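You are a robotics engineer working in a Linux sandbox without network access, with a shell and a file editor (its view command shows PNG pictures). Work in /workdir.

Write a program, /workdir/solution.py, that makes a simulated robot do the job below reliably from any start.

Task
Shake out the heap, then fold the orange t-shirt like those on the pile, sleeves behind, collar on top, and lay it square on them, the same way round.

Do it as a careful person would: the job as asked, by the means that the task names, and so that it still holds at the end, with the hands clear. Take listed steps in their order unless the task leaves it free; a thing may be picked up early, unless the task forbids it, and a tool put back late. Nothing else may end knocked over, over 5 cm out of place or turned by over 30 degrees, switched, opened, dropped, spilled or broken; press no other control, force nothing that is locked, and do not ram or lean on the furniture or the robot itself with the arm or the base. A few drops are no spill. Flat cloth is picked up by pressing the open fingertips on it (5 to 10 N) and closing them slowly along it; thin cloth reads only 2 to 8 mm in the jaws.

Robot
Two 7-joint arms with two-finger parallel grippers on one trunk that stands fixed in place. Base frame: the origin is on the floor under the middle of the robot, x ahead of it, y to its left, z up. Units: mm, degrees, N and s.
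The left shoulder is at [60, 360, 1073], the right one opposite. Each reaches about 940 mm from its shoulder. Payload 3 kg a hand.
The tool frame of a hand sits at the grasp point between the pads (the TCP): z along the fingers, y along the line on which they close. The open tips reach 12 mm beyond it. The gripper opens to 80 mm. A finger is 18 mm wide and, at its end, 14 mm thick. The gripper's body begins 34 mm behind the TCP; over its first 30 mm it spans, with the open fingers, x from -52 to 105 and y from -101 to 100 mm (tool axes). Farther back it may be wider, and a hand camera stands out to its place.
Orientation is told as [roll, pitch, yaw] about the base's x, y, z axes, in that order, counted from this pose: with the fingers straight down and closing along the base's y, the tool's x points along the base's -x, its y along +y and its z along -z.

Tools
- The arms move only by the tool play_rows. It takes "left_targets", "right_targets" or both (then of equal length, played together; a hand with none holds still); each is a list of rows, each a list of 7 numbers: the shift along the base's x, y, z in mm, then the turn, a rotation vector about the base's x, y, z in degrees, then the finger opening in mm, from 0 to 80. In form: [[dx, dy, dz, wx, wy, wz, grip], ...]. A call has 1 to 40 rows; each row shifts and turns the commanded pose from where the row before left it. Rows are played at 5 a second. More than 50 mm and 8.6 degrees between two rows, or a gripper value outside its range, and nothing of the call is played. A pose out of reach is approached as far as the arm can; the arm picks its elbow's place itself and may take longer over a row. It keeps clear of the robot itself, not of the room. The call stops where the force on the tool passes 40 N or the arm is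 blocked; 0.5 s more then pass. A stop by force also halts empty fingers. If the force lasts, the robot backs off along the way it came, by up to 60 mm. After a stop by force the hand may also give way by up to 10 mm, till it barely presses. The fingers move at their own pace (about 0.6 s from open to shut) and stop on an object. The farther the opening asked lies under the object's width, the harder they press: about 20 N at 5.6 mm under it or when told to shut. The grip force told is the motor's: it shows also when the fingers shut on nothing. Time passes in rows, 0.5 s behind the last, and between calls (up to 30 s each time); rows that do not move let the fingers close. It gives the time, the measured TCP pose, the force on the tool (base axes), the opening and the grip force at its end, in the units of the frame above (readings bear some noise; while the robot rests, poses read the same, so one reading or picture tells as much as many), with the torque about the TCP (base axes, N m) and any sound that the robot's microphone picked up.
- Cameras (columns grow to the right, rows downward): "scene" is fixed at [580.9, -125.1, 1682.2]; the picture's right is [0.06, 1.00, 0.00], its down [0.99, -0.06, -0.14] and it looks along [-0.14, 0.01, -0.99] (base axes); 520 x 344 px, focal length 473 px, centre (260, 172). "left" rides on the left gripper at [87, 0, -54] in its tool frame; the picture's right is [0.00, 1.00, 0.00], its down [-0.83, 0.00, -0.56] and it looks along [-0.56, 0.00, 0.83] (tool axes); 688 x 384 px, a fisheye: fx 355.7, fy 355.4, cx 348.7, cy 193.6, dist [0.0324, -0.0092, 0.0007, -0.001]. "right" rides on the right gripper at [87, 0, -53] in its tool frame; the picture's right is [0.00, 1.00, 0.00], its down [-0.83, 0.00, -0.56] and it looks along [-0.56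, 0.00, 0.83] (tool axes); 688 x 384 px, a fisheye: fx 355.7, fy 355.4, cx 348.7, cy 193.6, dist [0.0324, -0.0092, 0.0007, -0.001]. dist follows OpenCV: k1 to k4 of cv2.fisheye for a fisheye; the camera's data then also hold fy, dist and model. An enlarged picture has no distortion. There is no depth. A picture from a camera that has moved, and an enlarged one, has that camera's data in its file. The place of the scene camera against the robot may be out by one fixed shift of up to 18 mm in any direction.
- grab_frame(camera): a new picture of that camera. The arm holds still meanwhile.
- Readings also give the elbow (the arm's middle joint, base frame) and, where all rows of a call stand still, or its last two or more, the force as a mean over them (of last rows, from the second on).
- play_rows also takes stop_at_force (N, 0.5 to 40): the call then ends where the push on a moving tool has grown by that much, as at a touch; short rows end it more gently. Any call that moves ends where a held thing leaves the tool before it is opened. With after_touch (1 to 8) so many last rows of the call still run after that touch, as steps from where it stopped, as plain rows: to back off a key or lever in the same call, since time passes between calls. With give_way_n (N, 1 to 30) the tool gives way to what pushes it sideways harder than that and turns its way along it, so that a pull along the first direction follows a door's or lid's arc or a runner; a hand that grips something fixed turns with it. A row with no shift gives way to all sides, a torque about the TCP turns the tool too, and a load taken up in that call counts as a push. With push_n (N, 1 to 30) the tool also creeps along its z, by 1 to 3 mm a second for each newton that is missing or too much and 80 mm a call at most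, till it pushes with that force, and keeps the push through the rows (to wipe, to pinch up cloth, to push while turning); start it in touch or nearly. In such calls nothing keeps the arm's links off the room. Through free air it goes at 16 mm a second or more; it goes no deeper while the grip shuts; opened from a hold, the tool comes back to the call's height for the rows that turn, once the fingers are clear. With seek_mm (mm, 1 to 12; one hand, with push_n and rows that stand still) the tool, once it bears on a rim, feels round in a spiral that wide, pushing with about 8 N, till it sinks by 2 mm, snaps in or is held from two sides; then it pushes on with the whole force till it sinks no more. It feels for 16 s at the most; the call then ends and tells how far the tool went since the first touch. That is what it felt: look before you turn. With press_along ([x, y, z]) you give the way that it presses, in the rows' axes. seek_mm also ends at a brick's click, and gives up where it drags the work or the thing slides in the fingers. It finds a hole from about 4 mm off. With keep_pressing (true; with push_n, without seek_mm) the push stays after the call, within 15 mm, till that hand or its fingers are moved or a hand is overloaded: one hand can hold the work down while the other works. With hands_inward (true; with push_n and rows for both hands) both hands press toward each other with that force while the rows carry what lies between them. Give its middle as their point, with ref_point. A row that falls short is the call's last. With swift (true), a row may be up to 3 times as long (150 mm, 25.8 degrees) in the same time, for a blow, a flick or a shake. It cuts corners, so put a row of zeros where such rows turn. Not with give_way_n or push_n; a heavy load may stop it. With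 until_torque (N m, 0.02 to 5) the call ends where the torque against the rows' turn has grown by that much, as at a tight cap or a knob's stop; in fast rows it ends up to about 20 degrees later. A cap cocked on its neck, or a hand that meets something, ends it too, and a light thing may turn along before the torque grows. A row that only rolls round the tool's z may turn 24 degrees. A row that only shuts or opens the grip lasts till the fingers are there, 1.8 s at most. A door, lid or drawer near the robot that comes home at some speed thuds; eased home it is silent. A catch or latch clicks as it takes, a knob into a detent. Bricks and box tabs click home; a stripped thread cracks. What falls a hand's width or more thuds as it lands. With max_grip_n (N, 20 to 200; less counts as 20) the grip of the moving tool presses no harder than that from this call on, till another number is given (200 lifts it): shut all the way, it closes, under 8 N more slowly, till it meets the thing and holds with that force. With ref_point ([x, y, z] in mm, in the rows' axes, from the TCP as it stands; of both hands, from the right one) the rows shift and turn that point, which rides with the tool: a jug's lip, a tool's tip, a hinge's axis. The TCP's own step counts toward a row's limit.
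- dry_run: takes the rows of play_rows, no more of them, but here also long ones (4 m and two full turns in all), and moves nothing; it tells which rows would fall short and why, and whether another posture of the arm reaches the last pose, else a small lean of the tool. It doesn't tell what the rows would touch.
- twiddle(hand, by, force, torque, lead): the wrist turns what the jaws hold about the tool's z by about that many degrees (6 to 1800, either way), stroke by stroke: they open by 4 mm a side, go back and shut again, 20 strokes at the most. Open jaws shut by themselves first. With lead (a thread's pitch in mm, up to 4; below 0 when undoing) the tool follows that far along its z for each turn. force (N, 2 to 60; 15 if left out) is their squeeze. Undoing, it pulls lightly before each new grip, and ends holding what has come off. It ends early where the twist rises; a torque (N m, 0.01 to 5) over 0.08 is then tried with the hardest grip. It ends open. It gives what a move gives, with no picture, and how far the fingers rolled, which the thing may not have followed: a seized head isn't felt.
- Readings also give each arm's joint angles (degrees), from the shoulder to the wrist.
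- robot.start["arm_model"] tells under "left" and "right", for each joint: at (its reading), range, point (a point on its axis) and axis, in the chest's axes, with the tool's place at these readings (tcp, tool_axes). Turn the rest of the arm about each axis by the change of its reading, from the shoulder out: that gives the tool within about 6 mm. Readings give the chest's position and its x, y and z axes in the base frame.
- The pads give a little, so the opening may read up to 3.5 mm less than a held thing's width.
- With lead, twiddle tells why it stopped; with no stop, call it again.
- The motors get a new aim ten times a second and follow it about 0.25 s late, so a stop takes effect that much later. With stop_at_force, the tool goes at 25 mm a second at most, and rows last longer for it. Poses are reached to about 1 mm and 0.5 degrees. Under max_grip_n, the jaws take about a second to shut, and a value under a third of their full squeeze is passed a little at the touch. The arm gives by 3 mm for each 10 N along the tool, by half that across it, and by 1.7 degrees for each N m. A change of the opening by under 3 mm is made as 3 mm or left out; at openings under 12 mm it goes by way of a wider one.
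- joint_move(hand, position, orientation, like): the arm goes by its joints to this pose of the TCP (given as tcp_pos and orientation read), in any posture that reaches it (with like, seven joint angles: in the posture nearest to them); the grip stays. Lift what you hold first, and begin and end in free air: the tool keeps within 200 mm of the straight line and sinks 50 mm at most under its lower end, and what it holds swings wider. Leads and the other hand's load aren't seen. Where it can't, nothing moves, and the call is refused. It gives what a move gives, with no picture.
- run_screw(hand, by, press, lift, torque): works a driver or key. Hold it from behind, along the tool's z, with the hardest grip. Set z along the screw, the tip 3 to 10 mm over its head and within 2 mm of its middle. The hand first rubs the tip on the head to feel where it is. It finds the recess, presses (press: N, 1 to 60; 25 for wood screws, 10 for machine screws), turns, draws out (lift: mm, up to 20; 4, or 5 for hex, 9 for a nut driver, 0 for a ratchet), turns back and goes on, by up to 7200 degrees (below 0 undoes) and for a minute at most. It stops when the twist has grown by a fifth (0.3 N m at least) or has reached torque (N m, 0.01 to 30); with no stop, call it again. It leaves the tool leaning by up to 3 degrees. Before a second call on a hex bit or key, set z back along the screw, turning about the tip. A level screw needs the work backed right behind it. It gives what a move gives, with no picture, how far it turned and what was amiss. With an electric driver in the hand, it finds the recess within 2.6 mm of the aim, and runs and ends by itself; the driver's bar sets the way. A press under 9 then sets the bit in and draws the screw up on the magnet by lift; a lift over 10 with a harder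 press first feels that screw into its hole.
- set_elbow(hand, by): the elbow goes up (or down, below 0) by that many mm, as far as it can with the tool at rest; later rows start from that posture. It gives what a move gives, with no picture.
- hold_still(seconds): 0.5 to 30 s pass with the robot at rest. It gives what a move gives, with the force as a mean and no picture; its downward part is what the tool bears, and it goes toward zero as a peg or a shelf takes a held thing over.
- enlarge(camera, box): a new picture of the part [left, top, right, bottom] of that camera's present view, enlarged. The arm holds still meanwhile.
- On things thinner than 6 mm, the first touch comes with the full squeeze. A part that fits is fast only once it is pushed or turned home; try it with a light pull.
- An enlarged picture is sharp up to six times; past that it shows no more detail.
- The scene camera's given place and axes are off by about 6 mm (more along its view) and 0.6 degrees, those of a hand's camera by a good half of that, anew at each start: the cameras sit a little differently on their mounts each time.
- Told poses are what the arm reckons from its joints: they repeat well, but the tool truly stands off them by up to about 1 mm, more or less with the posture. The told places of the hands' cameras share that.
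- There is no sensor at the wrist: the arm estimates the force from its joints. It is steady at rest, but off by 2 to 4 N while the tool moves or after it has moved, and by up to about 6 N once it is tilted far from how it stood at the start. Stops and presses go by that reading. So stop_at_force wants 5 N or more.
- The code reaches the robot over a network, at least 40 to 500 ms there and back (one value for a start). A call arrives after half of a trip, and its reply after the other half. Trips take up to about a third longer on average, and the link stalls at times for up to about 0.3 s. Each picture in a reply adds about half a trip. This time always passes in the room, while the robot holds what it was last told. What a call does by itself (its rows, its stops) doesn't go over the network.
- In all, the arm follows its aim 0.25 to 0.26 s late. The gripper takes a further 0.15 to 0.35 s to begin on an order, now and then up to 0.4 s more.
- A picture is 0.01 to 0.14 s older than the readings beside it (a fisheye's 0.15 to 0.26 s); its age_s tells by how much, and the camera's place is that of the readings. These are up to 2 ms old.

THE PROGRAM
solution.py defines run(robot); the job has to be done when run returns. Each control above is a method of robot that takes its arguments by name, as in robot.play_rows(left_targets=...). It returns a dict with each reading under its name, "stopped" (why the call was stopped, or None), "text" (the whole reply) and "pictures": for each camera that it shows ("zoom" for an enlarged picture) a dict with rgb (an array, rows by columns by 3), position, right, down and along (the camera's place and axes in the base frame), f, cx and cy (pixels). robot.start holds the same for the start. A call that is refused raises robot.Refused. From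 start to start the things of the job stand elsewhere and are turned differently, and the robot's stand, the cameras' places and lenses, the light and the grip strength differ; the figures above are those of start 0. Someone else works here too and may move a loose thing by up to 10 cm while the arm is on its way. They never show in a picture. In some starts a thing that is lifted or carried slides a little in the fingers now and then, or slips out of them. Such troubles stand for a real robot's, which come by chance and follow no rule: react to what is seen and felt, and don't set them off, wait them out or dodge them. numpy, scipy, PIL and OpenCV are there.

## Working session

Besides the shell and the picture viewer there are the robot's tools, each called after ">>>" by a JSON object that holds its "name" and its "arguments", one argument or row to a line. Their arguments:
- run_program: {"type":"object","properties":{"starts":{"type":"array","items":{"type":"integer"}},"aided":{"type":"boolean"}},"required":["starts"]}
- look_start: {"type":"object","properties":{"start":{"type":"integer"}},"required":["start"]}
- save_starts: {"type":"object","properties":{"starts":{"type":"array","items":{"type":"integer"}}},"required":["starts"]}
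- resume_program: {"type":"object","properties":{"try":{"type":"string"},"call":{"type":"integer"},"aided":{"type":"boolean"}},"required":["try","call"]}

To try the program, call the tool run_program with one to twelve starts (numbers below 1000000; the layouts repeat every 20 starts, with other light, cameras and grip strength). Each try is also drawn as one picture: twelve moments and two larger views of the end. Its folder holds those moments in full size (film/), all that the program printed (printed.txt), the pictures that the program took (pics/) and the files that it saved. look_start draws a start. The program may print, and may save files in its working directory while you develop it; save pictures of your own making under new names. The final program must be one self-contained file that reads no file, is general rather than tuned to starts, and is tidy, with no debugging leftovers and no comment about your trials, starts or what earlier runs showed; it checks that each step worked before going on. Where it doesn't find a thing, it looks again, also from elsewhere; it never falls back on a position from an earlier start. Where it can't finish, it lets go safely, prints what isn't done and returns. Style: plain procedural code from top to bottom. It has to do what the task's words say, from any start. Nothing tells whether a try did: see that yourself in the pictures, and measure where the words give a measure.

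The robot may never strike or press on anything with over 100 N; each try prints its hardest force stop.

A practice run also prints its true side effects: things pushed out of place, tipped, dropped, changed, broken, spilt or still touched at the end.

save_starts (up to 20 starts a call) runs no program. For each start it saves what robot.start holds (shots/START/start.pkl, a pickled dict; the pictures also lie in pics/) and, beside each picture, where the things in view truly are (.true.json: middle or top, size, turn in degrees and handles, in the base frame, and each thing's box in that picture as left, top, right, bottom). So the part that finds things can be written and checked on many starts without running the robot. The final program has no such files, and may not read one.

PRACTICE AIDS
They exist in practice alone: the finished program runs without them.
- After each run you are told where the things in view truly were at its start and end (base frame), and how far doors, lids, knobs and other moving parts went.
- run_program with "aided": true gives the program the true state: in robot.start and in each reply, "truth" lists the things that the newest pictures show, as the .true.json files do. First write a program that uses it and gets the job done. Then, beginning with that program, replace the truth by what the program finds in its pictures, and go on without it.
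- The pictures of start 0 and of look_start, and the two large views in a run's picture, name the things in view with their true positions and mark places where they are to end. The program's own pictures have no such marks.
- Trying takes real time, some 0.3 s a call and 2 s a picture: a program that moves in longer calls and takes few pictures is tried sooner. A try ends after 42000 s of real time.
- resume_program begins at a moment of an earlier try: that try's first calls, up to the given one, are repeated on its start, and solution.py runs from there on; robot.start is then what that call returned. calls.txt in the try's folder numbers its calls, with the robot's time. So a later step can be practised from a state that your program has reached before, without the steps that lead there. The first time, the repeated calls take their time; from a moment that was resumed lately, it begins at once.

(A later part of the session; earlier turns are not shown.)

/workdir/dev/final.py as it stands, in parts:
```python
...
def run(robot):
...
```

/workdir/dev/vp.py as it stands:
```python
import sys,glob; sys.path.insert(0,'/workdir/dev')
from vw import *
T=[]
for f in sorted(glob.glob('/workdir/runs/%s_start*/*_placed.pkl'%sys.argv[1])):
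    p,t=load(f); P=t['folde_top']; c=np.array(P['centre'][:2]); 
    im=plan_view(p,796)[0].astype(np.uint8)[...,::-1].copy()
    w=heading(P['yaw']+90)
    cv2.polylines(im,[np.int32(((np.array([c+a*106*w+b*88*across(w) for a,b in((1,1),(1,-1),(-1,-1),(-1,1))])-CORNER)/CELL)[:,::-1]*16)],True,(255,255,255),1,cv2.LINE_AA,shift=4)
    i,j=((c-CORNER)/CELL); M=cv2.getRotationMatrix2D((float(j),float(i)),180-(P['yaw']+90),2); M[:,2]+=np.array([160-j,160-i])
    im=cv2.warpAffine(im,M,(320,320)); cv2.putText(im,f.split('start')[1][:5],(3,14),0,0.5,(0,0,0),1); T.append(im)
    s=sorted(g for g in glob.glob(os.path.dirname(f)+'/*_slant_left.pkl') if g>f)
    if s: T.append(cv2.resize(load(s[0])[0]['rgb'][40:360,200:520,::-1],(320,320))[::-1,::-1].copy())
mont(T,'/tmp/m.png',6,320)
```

>>> {"name": "run_program", "arguments": {
  "starts": [44,45,46,48,49,50,51,53,55,56,58,59],
  "aided": true
}}

```text
start 44: the program ran to its end; ended at 543 s after 219 calls; force stops 0; side effects: none; picture: runs/017_start44/film.png
truly, at the start (base frame, mm): small t-shirt middle [615.0, -127.0, 775.0], its own corners (two of the hem, then the upper outer ends) [[622.0, -83.0, 741.0], [642.0, -133.0, 742.0], [624.0, -243.0, 741.0], [557.0, -87.0, 741.0]], the middle of its top edge [614.0, -156.0, 796.0], 18% lying open; folded t-shirt middle [624.0, 480.0, 771.0], turned -109.0 degrees; folded t-shirt middle [630.0, 471.0, 750.0], turned -111.0 degrees
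truly, at the end (base frame, mm): small t-shirt middle [694.0, -209.0, 755.0], its own corners (two of the hem, then the upper outer ends) [[669.0, -221.0, 764.0], [742.0, -438.0, 743.0], [605.0, -208.0, 781.0], [618.0, -77.0, 741.0]], the middle of its top edge [647.0, -59.0, 762.0], 35% lying open; folded t-shirt middle [616.0, 480.0, 771.0], turned -107.0 degrees; folded t-shirt middle [623.0, 466.0, 750.0], turned -107.0 degrees; purple towel middle [908.0, 523.0, 758.0], its own corners [[886.0, 590.0, 743.0], [816.0, 443.0, 743.0], [1026.0, 425.0, 743.0], [906.0, 577.0, 788.0]], 32% lying open
320 s: folding again, since it is not smooth
536 s: the shirt does not hang out to its full length
540 s: its sides could not be folded neatly
Not done with the shirt: it is not folded; its sides could not be folded neatly.

start 45: the program ran to its end; ended at 362 s after 157 calls; force stops 0; side effects: none; picture: runs/017_start45/film.png
truly, at the start (base frame, mm): small t-shirt middle [618.0, -131.0, 772.0], its own corners (two of the hem, then the upper outer ends) [[539.0, -135.0, 741.0], [611.0, -126.0, 741.0], [667.0, -229.0, 741.0], [563.0, -54.0, 741.0]], the middle of its top edge [702.0, -153.0, 745.0], 21% lying open
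truly, at the end (base frame, mm): small t-shirt middle [619.0, 480.0, 800.0], its own corners (two of the hem, then the upper outer ends) [[679.0, 469.0, 789.0], [679.0, 450.0, 804.0], [679.0, 496.0, 812.0], [672.0, 483.0, 798.0]], the middle of its top edge [727.0, 447.0, 783.0], 26% lying open; folded t-shirt middle [622.0, 484.0, 771.0], turned -107.0 degrees; folded t-shirt middle [631.0, 469.0, 750.0], turned -106.0 degrees; purple towel middle [908.0, 523.0, 758.0], its own corners [[886.0, 590.0, 743.0], [816.0, 443.0, 743.0], [1026.0, 425.0, 743.0], [906.0, 577.0, 788.0]], 32% lying open
The shirt lies folded on the pile.

start 46: the program ran to its end; ended at 457 s after 168 calls; force stops 0; side effects: none; picture: runs/017_start46/film.png
truly, at the start (base frame, mm): small t-shirt middle [615.0, -127.0, 775.0], its own corners (two of the hem, then the upper outer ends) [[622.0, -83.0, 741.0], [642.0, -133.0, 742.0], [624.0, -243.0, 741.0], [557.0, -87.0, 741.0]], the middle of its top edge [614.0, -157.0, 796.0], 18% lying open; folded t-shirt middle [630.0, 390.0, 771.0], turned -65.0 degrees
truly, at the end (base frame, mm): small t-shirt middle [620.0, -78.0, 749.0], its own corners (two of the hem, then the upper outer ends) [[459.0, -242.0, 742.0], [555.0, -296.0, 742.0], [600.0, 42.0, 741.0], [702.0, 8.0, 744.0]], the middle of its top edge [722.0, 85.0, 742.0], 48% lying open; folded t-shirt middle [630.0, 390.0, 771.0], turned -65.0 degrees; folded t-shirt middle [642.0, 386.0, 750.0], turned -67.0 degrees; purple towel middle [908.0, 522.0, 758.0], its own corners [[886.0, 590.0, 743.0], [816.0, 443.0, 743.0], [1026.0, 425.0, 743.0], [906.0, 577.0, 788.0]], 32% lying open
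448 s: its sides could not be folded neatly
Not done with the shirt: it is not folded; its sides could not be folded neatly.

start 48: the program ran to its end; ended at 282 s after 114 calls; force stops 0; side effects: none; picture: runs/017_start48/film.png
truly, at the start (base frame, mm): small t-shirt middle [615.0, -127.0, 775.0], its own corners (two of the hem, then the upper outer ends) [[622.0, -83.0, 741.0], [642.0, -133.0, 742.0], [624.0, -243.0, 741.0], [557.0, -87.0, 741.0]], the middle of its top edge [614.0, -156.0, 796.0], 18% lying open; folded t-shirt middle [625.0, 437.0, 771.0], turned -63.0 degrees
truly, at the end (base frame, mm): small t-shirt middle [604.0, 424.0, 798.0], its own corners (two of the hem, then the upper outer ends) [[675.0, 474.0, 790.0], [673.0, 448.0, 793.0], [614.0, 487.0, 804.0], [674.0, 417.0, 799.0]], the middle of its top edge [698.0, 473.0, 783.0], 26% lying open; folded t-shirt middle [607.0, 426.0, 771.0], turned -61.0 degrees; folded t-shirt middle [621.0, 420.0, 750.0], turned -60.0 degrees; purple towel middle [908.0, 523.0, 758.0], its own corners [[886.0, 590.0, 743.0], [816.0, 443.0, 743.0], [1026.0, 425.0, 743.0], [906.0, 577.0, 788.0]], 32% lying open
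The shirt lies folded on the pile.

start 49: the program ran to its end; ended at 486 s after 180 calls; force stops 2, the hardest at 40 N; side effects: none; picture: runs/017_start49/film.png
truly, at the start (base frame, mm): small t-shirt middle [615.0, -153.0, 775.0], its own corners (two of the hem, then the upper outer ends) [[608.0, -197.0, 741.0], [588.0, -147.0, 742.0], [606.0, -37.0, 741.0], [673.0, -193.0, 741.0]], the middle of its top edge [616.0, -124.0, 797.0], 18% lying open; folded t-shirt middle [593.0, 415.0, 771.0], turned -99.0 degrees; folded t-shirt middle [602.0, 400.0, 750.0], turned -101.0 degrees
truly, at the end (base frame, mm): small t-shirt middle [668.0, -92.0, 748.0], its own corners (two of the hem, then the upper outer ends) [[521.0, -268.0, 742.0], [579.0, -303.0, 742.0], [672.0, 44.0, 747.0], [763.0, -41.0, 741.0]], the middle of its top edge [765.0, 78.0, 742.0], 49% lying open; folded t-shirt middle [588.0, 414.0, 771.0], turned -96.0 degrees; folded t-shirt middle [598.0, 401.0, 750.0], turned -95.0 degrees; purple towel middle [908.0, 523.0, 758.0], its own corners [[886.0, 590.0, 743.0], [816.0, 443.0, 743.0], [1026.0, 425.0, 743.0], [906.0, 577.0, 788.0]], 32% lying open
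264 s: folding again, since dev
476 s: its sides could not be folded neatly
Not done with the shirt: it is not folded; its sides could not be folded neatly.

start 50: the program ran to its end; ended at 516 s after 214 calls; force stops 0; side effects: none; picture: runs/017_start50/film.png
truly, at the start (base frame, mm): small t-shirt middle [615.0, -127.0, 775.0], its own corners (two of the hem, then the upper outer ends) [[622.0, -83.0, 741.0], [642.0, -133.0, 742.0], [624.0, -243.0, 741.0], [557.0, -87.0, 741.0]], the middle of its top edge [614.0, -157.0, 796.0], 18% lying open; folded t-shirt middle [621.0, 396.0, 771.0], turned -69.0 degrees; folded t-shirt middle [634.0, 394.0, 750.0], turned -72.0 degrees
truly, at the end (base frame, mm): small t-shirt middle [547.0, -29.0, 747.0], its own corners (two of the hem, then the upper outer ends) [[445.0, -259.0, 748.0], [598.0, -91.0, 742.0], [431.0, 215.0, 748.0], [741.0, -157.0, 742.0]], the middle of its top edge [660.0, 92.0, 742.0], 69% lying open; folded t-shirt middle [613.0, 393.0, 771.0], turned -68.0 degrees; folded t-shirt middle [630.0, 387.0, 750.0], turned -68.0 degrees; purple towel middle [908.0, 522.0, 758.0], its own corners [[886.0, 590.0, 743.0], [816.0, 443.0, 743.0], [1026.0, 425.0, 743.0], [906.0, 577.0, 788.0]], 32% lying open
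252 s: folding again, since it is not smooth and dev
508 s: its sides could not be folded neatly
Not done with the shirt: it is not folded; its sides could not be folded neatly.

start 51: the program ran to its end; ended at 446 s after 159 calls; force stops 0; side effects: none; picture: runs/017_start51/film.png
truly, at the start (base frame, mm): small t-shirt middle [618.0, -131.0, 772.0], its own corners (two of the hem, then the upper outer ends) [[539.0, -135.0, 741.0], [611.0, -126.0, 741.0], [667.0, -229.0, 741.0], [563.0, -54.0, 741.0]], the middle of its top edge [702.0, -153.0, 745.0], 21% lying open; folded t-shirt middle [563.0, 382.0, 771.0], turned -92.0 degrees; folded t-shirt middle [574.0, 372.0, 750.0], turned -94.0 degrees
truly, at the end (base frame, mm): small t-shirt middle [660.0, -100.0, 747.0], its own corners (two of the hem, then the upper outer ends) [[572.0, 115.0, 752.0], [511.0, 68.0, 742.0], [753.0, -171.0, 741.0], [663.0, -235.0, 753.0]], the middle of its top edge [766.0, -264.0, 742.0], 51% lying open; folded t-shirt middle [563.0, 382.0, 771.0], turned -92.0 degrees; folded t-shirt middle [574.0, 372.0, 750.0], turned -94.0 degrees; purple towel middle [908.0, 523.0, 758.0], its own corners [[886.0, 590.0, 743.0], [816.0, 443.0, 743.0], [1026.0, 425.0, 743.0], [906.0, 577.0, 788.0]], 32% lying open
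437 s: its sides could not be folded neatly
Not done with the shirt: it is not folded; its sides could not be folded neatly.

start 53: the program ran to its end; ended at 470 s after 192 calls; force stops 0; side effects: none; picture: runs/017_start53/film.png
truly, at the start (base frame, mm): small t-shirt middle [618.0, -131.0, 772.0], its own corners (two of the hem, then the upper outer ends) [[539.0, -136.0, 741.0], [611.0, -127.0, 741.0], [667.0, -229.0, 741.0], [563.0, -54.0, 741.0]], the middle of its top edge [702.0, -153.0, 745.0], 21% lying open
truly, at the end (base frame, mm): small t-shirt middle [526.0, -17.0, 747.0], its own corners (two of the hem, then the upper outer ends) [[431.0, -244.0, 742.0], [583.0, -220.0, 746.0], [733.0, 68.0, 749.0], [547.0, 66.0, 747.0]], the middle of its top edge [500.0, 183.0, 742.0], 68% lying open; folded t-shirt middle [647.0, 392.0, 771.0], turned -81.0 degrees; folded t-shirt middle [660.0, 392.0, 750.0], turned -83.0 degrees; purple towel middle [908.0, 522.0, 758.0], its own corners [[886.0, 590.0, 743.0], [816.0, 443.0, 743.0], [1026.0, 425.0, 743.0], [906.0, 577.0, 788.0]], 32% lying open
462 s: its sides could not be folded neatly
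Not done with the shirt: it is not folded; its sides could not be folded neatly.

start 55: the program ran to its end; ended at 496 s after 186 calls; force stops 1, the hardest at 40 N; side effects: none; picture: runs/017_start55/film.png
truly, at the start (base frame, mm): small t-shirt middle [618.0, -131.0, 772.0], its own corners (two of the hem, then the upper outer ends) [[539.0, -136.0, 741.0], [611.0, -127.0, 741.0], [667.0, -229.0, 741.0], [563.0, -54.0, 741.0]], the middle of its top edge [702.0, -153.0, 745.0], 21% lying open
truly, at the end (base frame, mm): small t-shirt middle [608.0, 502.0, 798.0], its own corners (two of the hem, then the upper outer ends) [[681.0, 542.0, 799.0], [685.0, 476.0, 785.0], [658.0, 534.0, 802.0], [690.0, 479.0, 789.0]], the middle of its top edge [710.0, 449.0, 783.0], 28% lying open; folded t-shirt middle [616.0, 503.0, 771.0], turned -98.0 degrees; folded t-shirt middle [626.0, 486.0, 750.0], turned -98.0 degrees; purple towel middle [908.0, 522.0, 758.0], its own corners [[886.0, 590.0, 743.0], [816.0, 443.0, 743.0], [1026.0, 425.0, 743.0], [906.0, 577.0, 788.0]], 32% lying open
Not done with the shirt: it lies askew; its collar is not in the middle on top.

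start 56: the program ran to its end; ended at 359 s after 142 calls; force stops 0; side effects: none; picture: runs/017_start56/film.png
truly, at the start (base frame, mm): small t-shirt middle [615.0, -127.0, 775.0], its own corners (two of the hem, then the upper outer ends) [[622.0, -83.0, 741.0], [642.0, -133.0, 742.0], [624.0, -243.0, 741.0], [557.0, -87.0, 741.0]], the middle of its top edge [614.0, -156.0, 796.0], 18% lying open; folded t-shirt middle [588.0, 393.0, 771.0], turned -97.0 degrees; folded t-shirt middle [597.0, 378.0, 750.0], turned -100.0 degrees
truly, at the end (base frame, mm): small t-shirt middle [581.0, 378.0, 796.0], its own corners (two of the hem, then the upper outer ends) [[673.0, 394.0, 785.0], [647.0, 322.0, 785.0], [641.0, 398.0, 790.0], [635.0, 327.0, 807.0]], the middle of its top edge [694.0, 358.0, 783.0], 28% lying open; folded t-shirt middle [584.0, 393.0, 771.0], turned -95.0 degrees; folded t-shirt middle [594.0, 380.0, 750.0], turned -96.0 degrees; purple towel middle [908.0, 523.0, 758.0], its own corners [[886.0, 590.0, 743.0], [816.0, 443.0, 743.0], [1026.0, 425.0, 743.0], [906.0, 577.0, 788.0]], 32% lying open
The shirt lies folded on the pile.

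start 58: the program ran to its end; ended at 524 s after 219 calls; force stops 0; side effects: none; picture: runs/017_start58/film.png
truly, at the start (base frame, mm): small t-shirt middle [615.0, -127.0, 775.0], its own corners (two of the hem, then the upper outer ends) [[622.0, -83.0, 741.0], [642.0, -133.0, 742.0], [624.0, -243.0, 741.0], [557.0, -87.0, 741.0]], the middle of its top edge [614.0, -156.0, 796.0], 18% lying open; folded t-shirt middle [624.0, 391.0, 771.0], turned -79.0 degrees; folded t-shirt middle [637.0, 392.0, 750.0], turned -81.0 degrees
truly, at the end (base frame, mm): small t-shirt middle [607.0, 383.0, 800.0], its own corners (two of the hem, then the upper outer ends) [[689.0, 412.0, 790.0], [698.0, 400.0, 789.0], [615.0, 444.0, 796.0], [661.0, 319.0, 793.0]], the middle of its top edge [706.0, 418.0, 787.0], 23% lying open; folded t-shirt middle [614.0, 386.0, 771.0], turned -77.0 degrees; folded t-shirt middle [628.0, 384.0, 750.0], turned -77.0 degrees; purple towel middle [908.0, 523.0, 758.0], its own corners [[886.0, 590.0, 743.0], [816.0, 443.0, 743.0], [1026.0, 425.0, 743.0], [906.0, 577.0, 788.0]], 32% lying open
103 s: the shirt does not hang out to its full length
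185 s: the shirt does not hang out to its full length
Not done with the shirt: it is not smooth.

start 59: the program ran to its end; ended at 346 s after 139 calls; force stops 0; side effects: none; picture: runs/017_start59/film.png
truly, at the start (base frame, mm): small t-shirt middle [615.0, -127.0, 775.0], its own corners (two of the hem, then the upper outer ends) [[622.0, -83.0, 741.0], [642.0, -133.0, 742.0], [624.0, -243.0, 741.0], [557.0, -87.0, 741.0]], the middle of its top edge [614.0, -156.0, 796.0], 18% lying open; folded t-shirt middle [618.0, 387.0, 771.0], turned -94.0 degrees; folded t-shirt middle [628.0, 375.0, 750.0], turned -96.0 degrees
truly, at the end (base frame, mm): small t-shirt middle [625.0, 385.0, 800.0], its own corners (two of the hem, then the upper outer ends) [[687.0, 382.0, 791.0], [681.0, 341.0, 783.0], [688.0, 444.0, 797.0], [665.0, 371.0, 785.0]], the middle of its top edge [741.0, 390.0, 772.0], 26% lying open; folded t-shirt middle [620.0, 387.0, 771.0], turned -92.0 degrees; folded t-shirt middle [630.0, 379.0, 750.0], turned -92.0 degrees; purple towel middle [908.0, 523.0, 758.0], its own corners [[886.0, 590.0, 743.0], [816.0, 443.0, 743.0], [1026.0, 425.0, 743.0], [906.0, 577.0, 788.0]], 32% lying open
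The shirt lies folded on the pile.
```

```bash
cd /workdir; python3 dev/fl.py 017 | cut -c1-1700
```

```text
== 44 f-1.8 f-1.5 V[24,15,0] m4.6 HEAP:20 r r #4(0.63) m0.07 SIDE:99 #5(0.76) m0.10 d0.90 d2.7 SIDES:128 #6(0.47) {s 428 170 fill 0.940 wr 3.7 boat [61,-16] nk -13 ds 3.7 top 772} RELAY:157 SIDE:157 #7(0.68) m0.05 d1.2 d1.4 d1.2 SIDE:183 #8(0.87) m0.02 d2.2 d0.73 SIDES:213 #9(0.51) {s 432 178 fill 0.956 wr 4.4 boat [59,-8] nk 0 ds 1.8 top 767} f40.4 P[l,7.4][r,7.7] {p 220 181 fill 0.922 wr 7.4 boat [-42,-10] nk -5 ds 2.9 top 829} on[7,-22]1 OFF:320 P[l,11.4] V[15,15,0] m4.0 HEAP:375 r r #23(0.76) m0.04 HEAP:450 r r r SETBACK the SETBACK its
== 45 f-1.2 f-1.9 V[24,15,0] m3.8 HEAP:20 r #3(0.63) m0.05 SIDE:66 #4(0.77) m0.09 d1.1 d1.4 d1.1 d1.4 SIDE:93 #5(0.49) m0.22 d3.9 d3.6 HEAP:123 r #7(0.61) m0.07 SIDE:174 #8(0.68) m0.16 d2.3 d2.1 d2.1 SIDE:203 #9(0.81) m0.05 d0.74 d1.4 SIDES:229 #10(0.50) {s 433 175 fill 0.971 wr 2 boat [58,13] nk 3 ds 1.5 top 767} f39.4 P[l,7.0][r,2.2] P[r,8.1] {p 229 181 fill 0.931 wr 1.6 boat [-45,5] nk 11 ds 1.7 top 828} on[7,-5]-4 {p 228 182 fill 0.930 wr 1.7 boat [-44,5] nk 10 ds 1.4 top 827} on[9,-3]-4
== 46 f-1.9 f-1.7 V[24,15,0] m4.5 HEAP:21 r r r #5(0.46) m0.67 HEAP:138 r #7(0.59) m0.08 HEAP:191 r r r #11(0.66) m0.06 SIDE:298 #12(0.81) m0.07 d1.7 d0.88 SIDES:329 #13(0.49) {s 426 177 fill 0.935 wr 2.5 boat [56,-10] nk 14 ds 3.5 top 767} RELAY:358 SIDE:358 #14(0.72) m0.04 d1.2 d1.3 d1.2 SIDE:392 #15(0.87) m0.03 d2.0 d0.45 SIDES:419 SETBACK its
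== 48 f-2.0 f-1.4 V[24,15,0] m4.7 HEAP:19 r r r #5(0.67) m0.06 SIDE:123 #6(0.84) m0.04 d0.61 d2.3 SIDES:158 #7(0.49) {s 419 179 fill 0.944 wr 2.6 boat [61,9] nk -8 ds 1.4 top 774} f40.3 P[l,7.8][r,8.2] {p 216 191 fill 0.899 wr 1.9 boat [-47,-1] nk -10 ds 1.6 top 820} on[1,2]0 {p 216 190 fill 0.901 wr 2.1 boat [-47,-1] nk -10 ds 1.5 top 820} on[2,3]2
== 49 f-2.1 f-2.1 V[15,15,0] m4.3 HEAP:22 r #3(0.57) m0.07 SIDE:76 STOP press_and_close<pinch<lay_flat #4(0.72) m0.14 d1.5 SIDE:125 #5(0.85) m0.02 d2.7 d0.79 SIDES:157 #6(0.50) {s 434 177 fill 0.956 wr 3.5 boat [65,5] nk -2 ds 2.2 top 765} f39.4 P[l,6.8][r,6.8] {p 224 196 fill 0.887 wr 3 boat [-37,15] nk -7 ds 1.5 top 823} on[17,-15]6 OFF:264 P[l,9.8] V[24,15,0] m4.0 HEAP:323 r r #20(0.61) m0.05 SIDE:404 STOP press_and_close<pinch<lay_flat #21(0.84) m0.04 d0.57 d1.5 SIDES:438 STOP press_and_close<pinch<fold_sides SETBACK its
== 50 f-1.5 f-2.0 V[15,15,0] m4.6 HEAP:20 r r #4(0.62) m0.05 SIDE:91 #5(0.72) m0.13 d1.5 d2.4 d1.5 SIDE:119 #6(0.86) m0.03 d2.0 d0.67 SIDES:147 #7(0.49) {s 431 172 fill 0.963 wr 2.7 boat [56,-2] nk 1 ds 1.2 top 767} f40.7 P[l,7.4][r,6.6] {p 218 178 fill 0.914 wr 5.3 boat [-48,3] nk 2 ds 1.5 top 826} on[3,-13]2 OFF:252 P[l,8.2] V[24,15,0] m4.6 HEAP:306 r r r #22(0.36) m1.1 HEAP:405 r r r SETBACK its
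== 51 f-1.4 f-1.6 V[24,15,0] m3.9 HEAP:21 r #3(0.64) m0.08 SIDE:69 #4(0.69) m0.13 d2.1 d2.6 d2.6 SIDE:102 #5(0.67) m0.19 d2.2 d4.3 HEAP:131 r r r #9(0.63) m0.06 SIDE:253 #10(0.83) m0.06 d0.57 d1.4 SIDES:281 #11(0.48) {s 425 178 fill 0.923 wr 6.1 boat [66,18] nk 8 ds 1.5 top 776} RELAY:311 SIDE:311 #12(0.74) m0.03 d1.6 d0.63 SIDES:336 #13(0.50) {s 428 175 fill 0.970 wr 5.5 boat [63,14] nk 13 ds 1.6 top 767} RELAY:376 SIDE:376 #14(0.74) m0.03 d1.8 d0.84 SIDES:403 SETBACK its
== 53 f-2.2 f-1.7 V[24,15,0] m4.1 HEAP:21 r r #4(0.80) m0.07 SIDE:95 #5(0.76) m0.13 d1.8 d1.2 d1.8 d1.2 SIDE:130 #6(0.86) m0.03 d0.79 d1.3 SIDES:156 #7(0.51) {s 429 182 fill 0.944 wr 2.3 boat [65,2] nk -3 ds 3.9 top 767} RELAY:185 SIDE:185 #8(0.72) m0.04 d0.76 d1.5 SIDES:211 #9(0.50) {s 430 185 fill 0.857 wr 1.4 boat [76,10] nk -7 ds 1.7 top 770} RELAY:240 SIDE:240 #10(0.72) m0.03 d0.75 d1.4 SIDES:265 #11(0.51) {s 430 188 fill 0.913 wr 3.9 boat [69,11] nk 3 ds 1.5 top 767} RELAY:292 SIDE:292 #12(0.68) m0.08 d1.4 d1.6 d1.4 SIDE:321 #13(0.72) m0.13 d1.7 d1.7 d1.7 SIDE:346 #14(0.73) m0.11 d1.7 d2.1 d1.7 SIDE:376 #15(0.76) m0.10 d1.8 d1.2 SIDES:405 #16(0.50) {s 428 183 fill 0.897 wr 3.8 boat [65,7] nk 1 ds 3.7 top 779} RELAY:440 SIDE:440 SETBACK its
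== 55 f-1.5 f-1.8 V[15,15,0] m3.8 HEAP:21 r #3(0.64) m0.06 SIDE:80 #4(0.73) m0.09 d1.9 d0.98 SIDES:126 #5(0.51) {s 426 187 fill 0.939 wr 5.1 boat [55,26] nk 9 ds 3.2 top 770} RELAY:155 SIDE:155 #6(0.69) m0.04 d1.7 d1.2 d1.2 SIDE:183 #7(0.88) m0.03 d0.79 d1.9 SIDES:214 #8(0.50) {s 431 187 fill 0.911 wr 6.1 boat [56,5] nk -12 ds 2.7 top 775} RELAY:258 SIDE:258 #9(0.75) m0.04 d1.4 d1.1 d1.1 SIDE:294 #10(0.90) m0.02 d1.2 d2.0 d1.2 d2.0 SIDE:325 #11(0.89) m0.03 d2.3 d0.63 SIDES:354 #12(0.50) {s 434 173 fill 0.977 wr 3.5 boat [58,5] nk -7 ds 1.1 top 762} f40.5 P[l,6.2][r,4.0] P[r,7.8] {p 229 201 fill 0.884 wr 3.4 boat [-44,-13] nk -27 ds 2 top 823} on[-7,7]-9
== 56 f-1.4 f-1.7 V[15,15,0] m4.6 HEAP:19 r r r #5(0.67) m0.06 SIDE:129 #6(0.86) m0.05 d0.87 d2.2 SIDES:158 #7(0.50) {s 432 180 fill 0.930 wr 2.3 boat [63,8] nk -1 ds 1.3 top 771} RELAY:191 SIDE:191 #8(0.73) m0.04 d1.7 d0.53 SIDES:220 #9(0.52) {s 426 182 fill 0.971 wr 1.8 boat [61,10] nk 4 ds 1.2 top 768} f40.8 P[l,8.2][r,3.1] P[r,7.9] {p 227 196 fill 0.880 wr 3 boat [-38,3] nk -1 ds 1.9 top 821} on[3,-16]-5 {p 226 196 fill 0.889 wr 2.9 boat [-39,2] nk -1 ds 2.1 top 821} on[5,-16]-5
== 58 f-1.6 f-1.8 V[15,15,0] m4.7 HEAP:18 r r r SETBACK the r m1.0 HEAP:109 r r r SETBACK the r m0.33 HEAP:194 r #11(0.57) m0.09 SIDE:248 #12(0.72) m0.17 d1.8 SIDE:287 #13(0.86) m0.03 d2.2 d0.78 SIDES:312 #14(0.51) {s 427 180 fill 0.969 wr 5.5 boat [63,8] nk -6 ds 1.4 top 765} RELAY:353 SIDE:353 #15(0.70) m0.05 d1.4 d1.1 d1.1 SIDE:380 #16(0.89) m0.03 d0.66 d1.9 SIDES:407 #17(0.49) {s 430 167 fill 0.971 wr 3.7 boat [61,10] nk -1 ds 1.2 top 766} f39.9 P[l,5.5][r,6.0] P[l,7.8] {p 225 165 fill 0.881 wr 4.3 boat [-49,5] nk 4 ds 3.2 top 824} on[5,-8]7
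== 59 f-1.8 f-1.4 V[24,15,0] m4.7 HEAP:19 r r r #5(0.53) m0.14 HEAP:122 r #7(0.67) m0.05 SIDE:174 #8(0.80) m0.04 d0.52 d2.1 SIDES:221 STOP press_and_close<pinch<fold_sides #9(0.51) {s 421 182 fill 0.965 wr 1.9 boat [62,-11] nk 2 ds 1.3 top 764} f40.5 P[l,6.1][r,6.3] {p 223 176 fill 0.935 wr 3 boat [-31,-5] nk 10 ds 1.7 top 827} on[17,-4]1 {p 222 177 fill 0.934 wr 3.1 boat [-30,-5] nk 12 ds 2 top 827} on[17,-3]1
```

```bash
cd /workdir; python3 dev/cal.py 017 2>&1 | cut -c1-170; python3 dev/pk.py 017; grep -h "STOP\|touch" runs/017_start*/log.txt | cut -c1-200 | awk '!/touch/ || NR<4'; python3 dev/vp.py 017
```

```text
017/44  6 lay   hd+59 away u collar  73  74  boat  68  93  hemW 168 flaps  55  74 hand [11  7] g 4.2 3.4 top 772 fill 0.941 wr 3.7 
017/44  9 lay   hd+60 near u collar  94  75  boat  95  75  hemW 176 flaps  43  72 hand [16 19] g 4.3 5.0 top 767 fill 0.957 wr 4.4 
017/45 10 lay   hd-60 near u collar  91  77  boat  96  75  hemW 169 flaps  54  72 hand [20 18] g 3.6 4.3 top 767 fill 0.971 wr 2.0 
017/46 13 lay   hd+59 near u collar  72  99  boat  96  73  hemW 166 flaps  43  72 hand [ 8 13] g 4.0 5.0 top 767 fill 0.935 wr 2.5 
017/48  7 lay   hd-60 near u collar  82  93  boat  91  76  hemW 182 flaps  55  51 hand [21 18] g 4.0 3.4 top 774 fill 0.944 wr 2.6 
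017/49  6 lay   hd-60 away u collar  88  82  boat  80  92  hemW 168 flaps  48  72 hand [10  8] g 3.7 3.4 top 765 fill 0.956 wr 3.5 
017/50  7 lay   hd+60 near u collar  79  89  boat  87  81  hemW 168 flaps  57  68 hand [14 15] g 3.5 3.1 top 767 fill 0.963 wr 2.7 
017/51 11 lay   hd-62 near u collar  95  70  boat  97  66  hemW 185 flaps  45  56 hand [18  5] g 3.2 3.7 top 776 fill 0.923 wr 6.1 
017/51 13 relay hd-60 away u collar  67 105  boat  72 100  hemW 173 flaps  56  60 hand [13 15] g 6.0 5.5 top 767 fill 0.970 wr 5.5 
017/53  7 lay   hd+58 away u collar  89  87  boat  83  87  hemW 183 flaps  48  58 hand [20  6] g 3.8 4.2 top 767 fill 0.946 wr 2.3 
017/53  9 relay hd+61 away u collar  82  79  boat  72  61  hemW 188 flaps  43  40 hand [-20 -13] g 3.8 4.6 top 770 fill 0.857 wr 1.4 
017/53 11 relay hd+59 away u collar  96  71  boat 101  68  hemW 190 flaps  38  49 hand [18 14] g 4.6 4.2 top 767 fill 0.915 wr 3.9 
017/53 16 lay   hd+60 near u collar  91  79  boat  85  98  hemW 116 flaps  12 -42 hand [20 23] g 4.6 top 779 fill 0.898 wr 3.8 
017/55  5 lay   hd-59 away u collar  87  91  boat  68 117  hemW 168 flaps  56  62 hand [19 11] g 4.0 3.7 top 770 fill 0.939 wr 5.1 
017/55  8 lay   hd-57 near u collar  85  86  boat  92  80  hemW 179 flaps  45  30 hand [22 42] g 4.7 4.3 top 775 fill 0.911 wr 6.1 
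017/55 12 lay   hd-59 away u collar  90  79  boat  83  87  hemW 168 flaps  63  78 hand [19  9] g 4.7 5.0 top 762 fill 0.978 wr 3.5 
017/56  7 lay   hd-58 near u collar  92  75  boat  89  72  hemW 182 flaps  61  59 hand [ 4 18] g 3.1 5.8 top 771 fill 0.930 wr 2.3 
017/56  9 relay hd-59 away u collar  75  97  boat  78  98  hemW 181 flaps  47  51 hand [20 18] g 5.5 4.1 top 768 fill 0.972 wr 1.8 
017/58 14 lay   hd-59 away u collar 100  75  boat  83  97  hemW 174 flaps  55  57 hand [28 27] g 5.5 5.5 top 765 fill 0.969 wr 5.5 
017/58 17 lay   hd-59 near u collar  75  86  boat  87  75  hemW 166 flaps  52  82 hand [3 8] g 4.4 4.7 top 766 fill 0.970 wr 3.7 
017/59  9 lay   hd+60 away u collar  86  83  boat  75  99  hemW 175 flaps  65  50 hand [29 28] g 4.1 4.0 top 764 fill 0.966 wr 1.9 
017/44 13 hd+60 th-20 strip [171 168 170 170] pack L [69 68 60 59] R [-110 -111 -107 -106] dW [ 8 11 -2 -5] LW 219 180 fill 0.924 neck -6>+2 boat -9>-9 top 829
017/45 14 hd-60 th-21 strip [166 171 170 171] pack L [80 85 85 86] R [-100  -93  -86  -87] dW [14  7  1  1] LW 228 181 fill 0.933 neck +5>+6 boat +13>+5 top 828
017/48 11 hd-60 th +2 strip [172 175 168 168] pack L [98 93 81 77] R [-91 -93 -93 -89] dW [16 11  7 -2] LW 215 191 fill 0.898 neck -7>-9 boat +9>-1 top 820
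017/49 10 hd-60 th-10 strip [164 174 173 172] pack L [87 82 76 75] R [-109 -105  -95  -88] dW [ 31  14  -2 -10] LW 223 196 fill 0.887 neck +0>-4 boat +5>+15 top 823
017/50 11 hd+60 th +2 strip [168 168 169 168] pack L [77 74 68 64] R [-100  -98  -96  -92] dW [  8   4  -4 -11] LW 218 178 fill 0.912 neck +6>+8 boat -2>+4 top 826
017/55 16 hd-59 th-12 strip [169 172 169 170] pack L [98 96 94 95] R [-103  -98  -90  -75] dW [32 23 14  0] LW 229 201 fill 0.884 neck -5>-33 boat +5>-13 top 823
017/56 13 hd-59 th -9 strip [175 176 175 177] pack L [75 69 67 69] R [-121 -113  -99  -97] dW [ 22   6  -8 -12] LW 227 196 fill 0.881 neck +8>+0 boat +10>+3 top 821
017/58 21 hd-59 th +1 strip [162 160 160 162] pack L [81 72 61 59] R [-75 -90 -92 -93] dW [ -6   2  -8 -10] LW 225 165 fill 0.880 neck -7>+8 boat +9>+5 top 824
017/59 13 hd+60 th -5 strip [167 172 174 177] pack L [84 83 78 81] R [-90 -90 -88 -91] dW [ 7  1 -7 -6] LW 223 176 fill 0.936 neck +0>+7 boat -12>-4 top 827
  11   7.3    touch glide<feel a move was stopped: stopped in row 22 (right hand): the force on the tool changed by as much as was asked; the commanded pose now lies on the row's line, as far along as
  24  15.6    touch glide<feel a move was stopped: stopped in row 22 (left hand): the force on the tool changed by as much as was asked; the commanded pose now lies on the row's line, as far along as 
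3911 256.1    touch glide<feel<draw_pile_near a move was stopped: stopped in row 21 (left hand): the force on the tool changed by as much as was asked; the commanded pose now lies on the row's line, a
1223  85.6    STOP press_and_close<pinch<lay_flat a move was stopped: stopped in row 10 (left hand): the force on the tool passed its limit at 40 N (the readings are from after the stop); the commande
6262 414.9    STOP press_and_close<pinch<lay_flat a move was stopped: stopped in row 8 (right hand): the force on the tool passed its limit at 40 N (the readings are from after the stop); the commande
7174 455.2    STOP press_and_close<pinch<fold_sides a move was stopped: stopped in row 11 (right hand): the held thing left the tool; the commanded pose is now the measured one [l,[624,169,755]] [r,[6
4727 242.9    STOP press_and_close<pinch<fold_sides a move was stopped: stopped in row 13 (left hand): the held thing left the tool; the commanded pose is now the measured one [l,[617,158,755]] [r,[61
```

View /tmp/m.png

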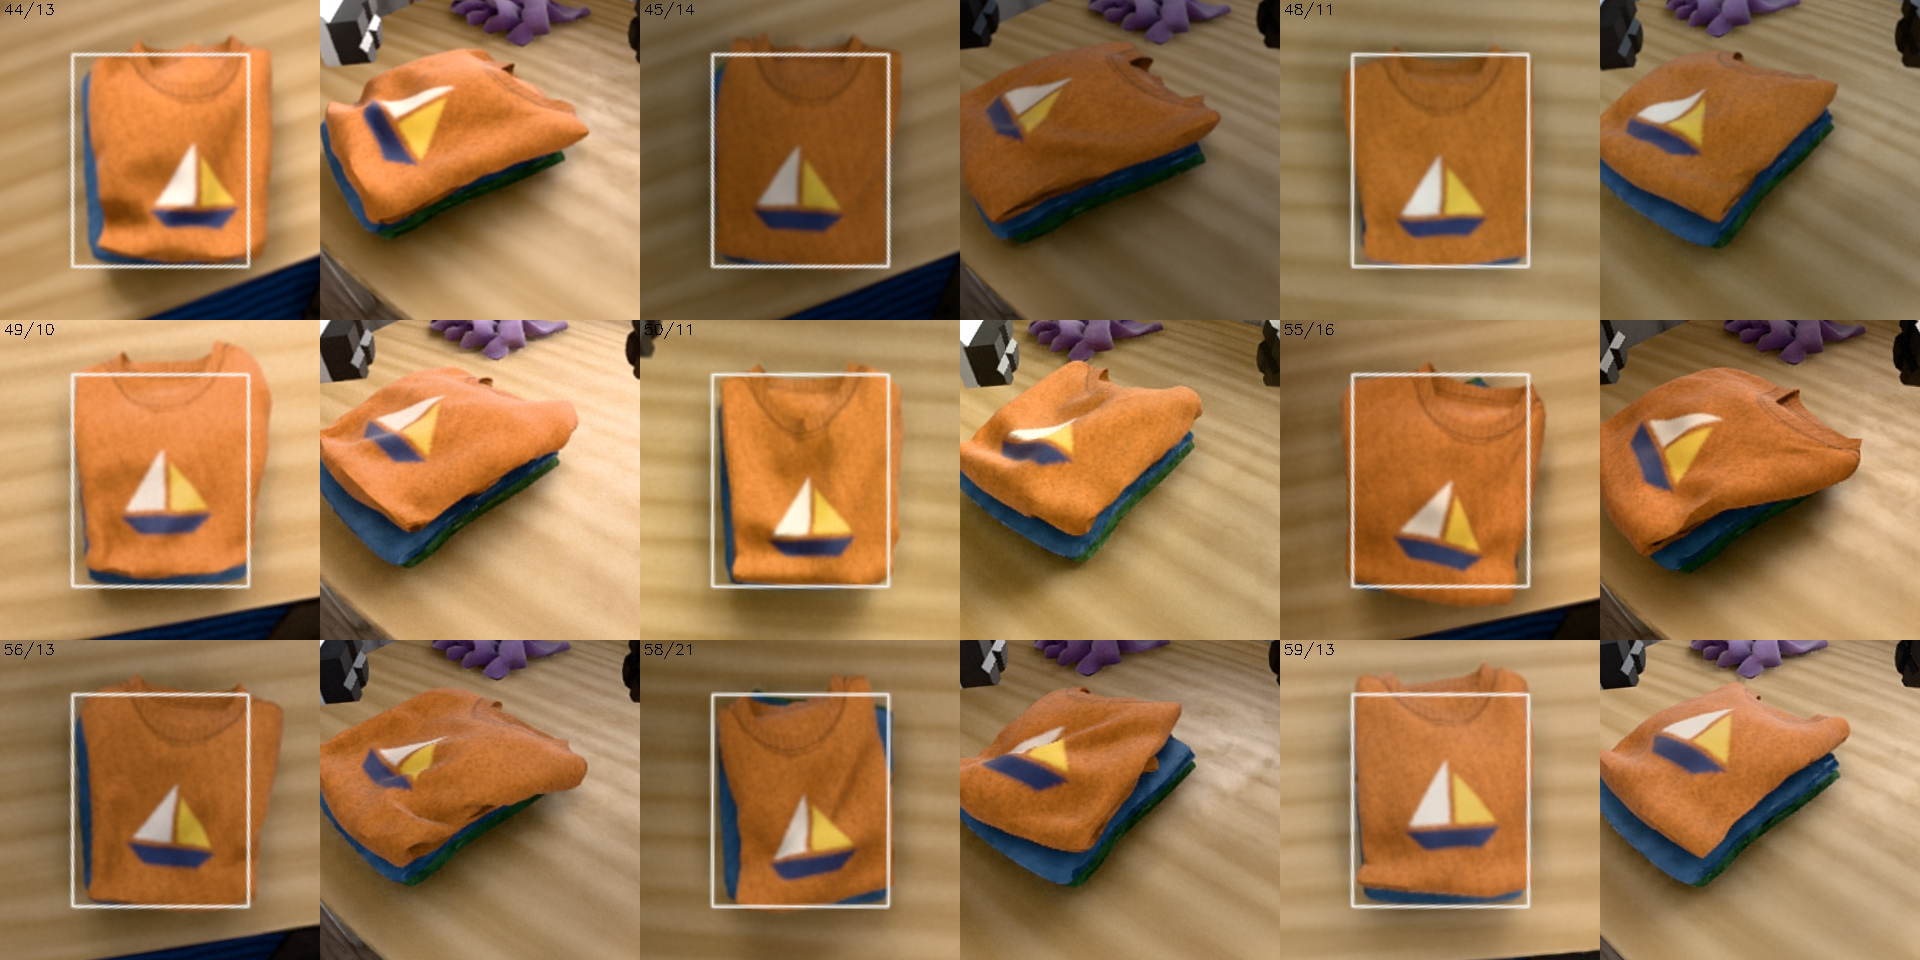

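```bash
cd /workdir; python3 dev/rp.py 017; set -f; BOX=10,290,10,420 python3 dev/vw.py 8 240 '017_start46/0[1-9]' '017_start46/1[01]' '017_start58/0[1-9]' '017_start58/1[01]' '017_start59/0[2-7]' '017_start48/0[2-5]' '017_start56/0[2-5]' '017_start50/0[2-4]' '017_start50/2[0-5]' '017_start44/2[1-6]'
```

```text
017/44 416/211 460/168 (0.63) [0.76] S [0.68] [0.87] S P 307/226 444/228 (0.76) 431/187 346/192 399/197
017/45 477/216 (0.63) [0.77] [0.49] 481/203 (0.61) [0.68] [0.81] S P
017/46 407/194 400/190 430/154 (0.46) 453/153 (0.59) 445/197 395/223 456/259 (0.66) [0.81] S [0.72] [0.87]
017/48 404/161 437/210 466/201 (0.67) [0.84] S P
017/49 458/189 (0.57) [0.72] [0.85] S P 433/183 466/209 (0.61) [0.84]
017/50 427/242 475/217 (0.62) [0.72] [0.86] S P 438/215 408/216 451/229 (0.36) 288/200 438/199 452/197
017/51 459/169 (0.64) [0.69] [0.67] 400/243 439/185 470/202 (0.63) [0.83] S [0.74] S [0.74]
017/53 441/145 454/239 (0.80) [0.76] [0.86] S [0.72] S [0.72] S [0.68] [0.72] [0.73] [0.76] S
017/55 490/221 (0.64) [0.73] S [0.69] [0.88] S [0.75] [0.90] [0.89] S P
017/56 402/185 438/210 473/200 (0.67) [0.86] S [0.73] S P
017/58 412/197 414/170 384/145 . 360/168 431/207 329/225 . 457/184 (0.57) [0.72] [0.86] S [0.70] [0.89] S P
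017/59 407/178 430/166 446/174 (0.53) 453/161 (0.67) [0.80] S P
```

View /tmp/m.png

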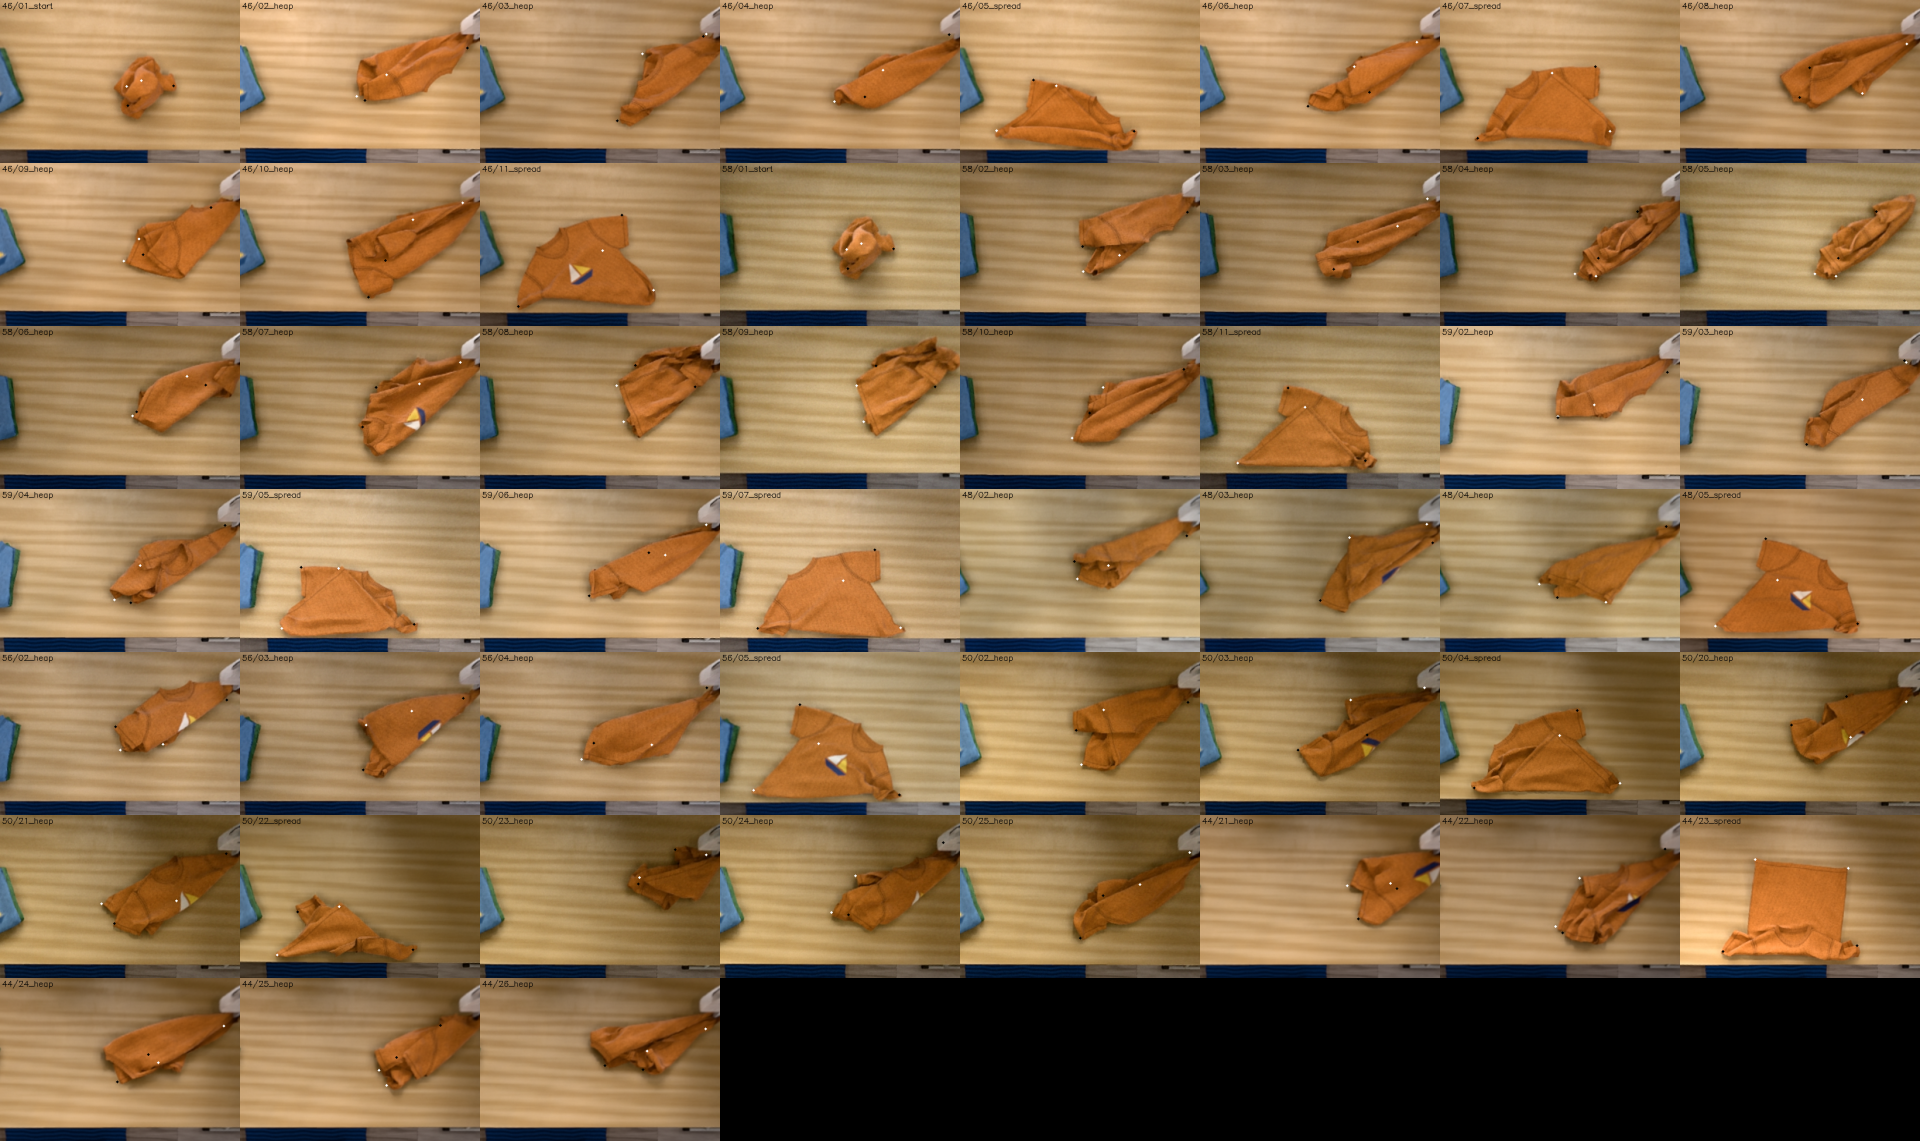

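```bash
cd /workdir; python3 - <<'E'
import glob,os,subprocess
L=[]
for d in sorted(glob.glob('runs/017_start*')):
    F=sorted(glob.glob(d+'/*.pkl'))
    for i,f in enumerate(F):
        if f.endswith('_strip.pkl'): L+=[F[i-1][5:-4],f[5:-4]]
os.environ['BOX']='10,280,60,380'
subprocess.run(['python3','dev/vw.py','6','320']+L[:24]); os.rename('/tmp/m.png','/tmp/m1.png')
subprocess.run(['python3','dev/vw.py','6','320']+L[24:])
E
```

```text
(no output)
```

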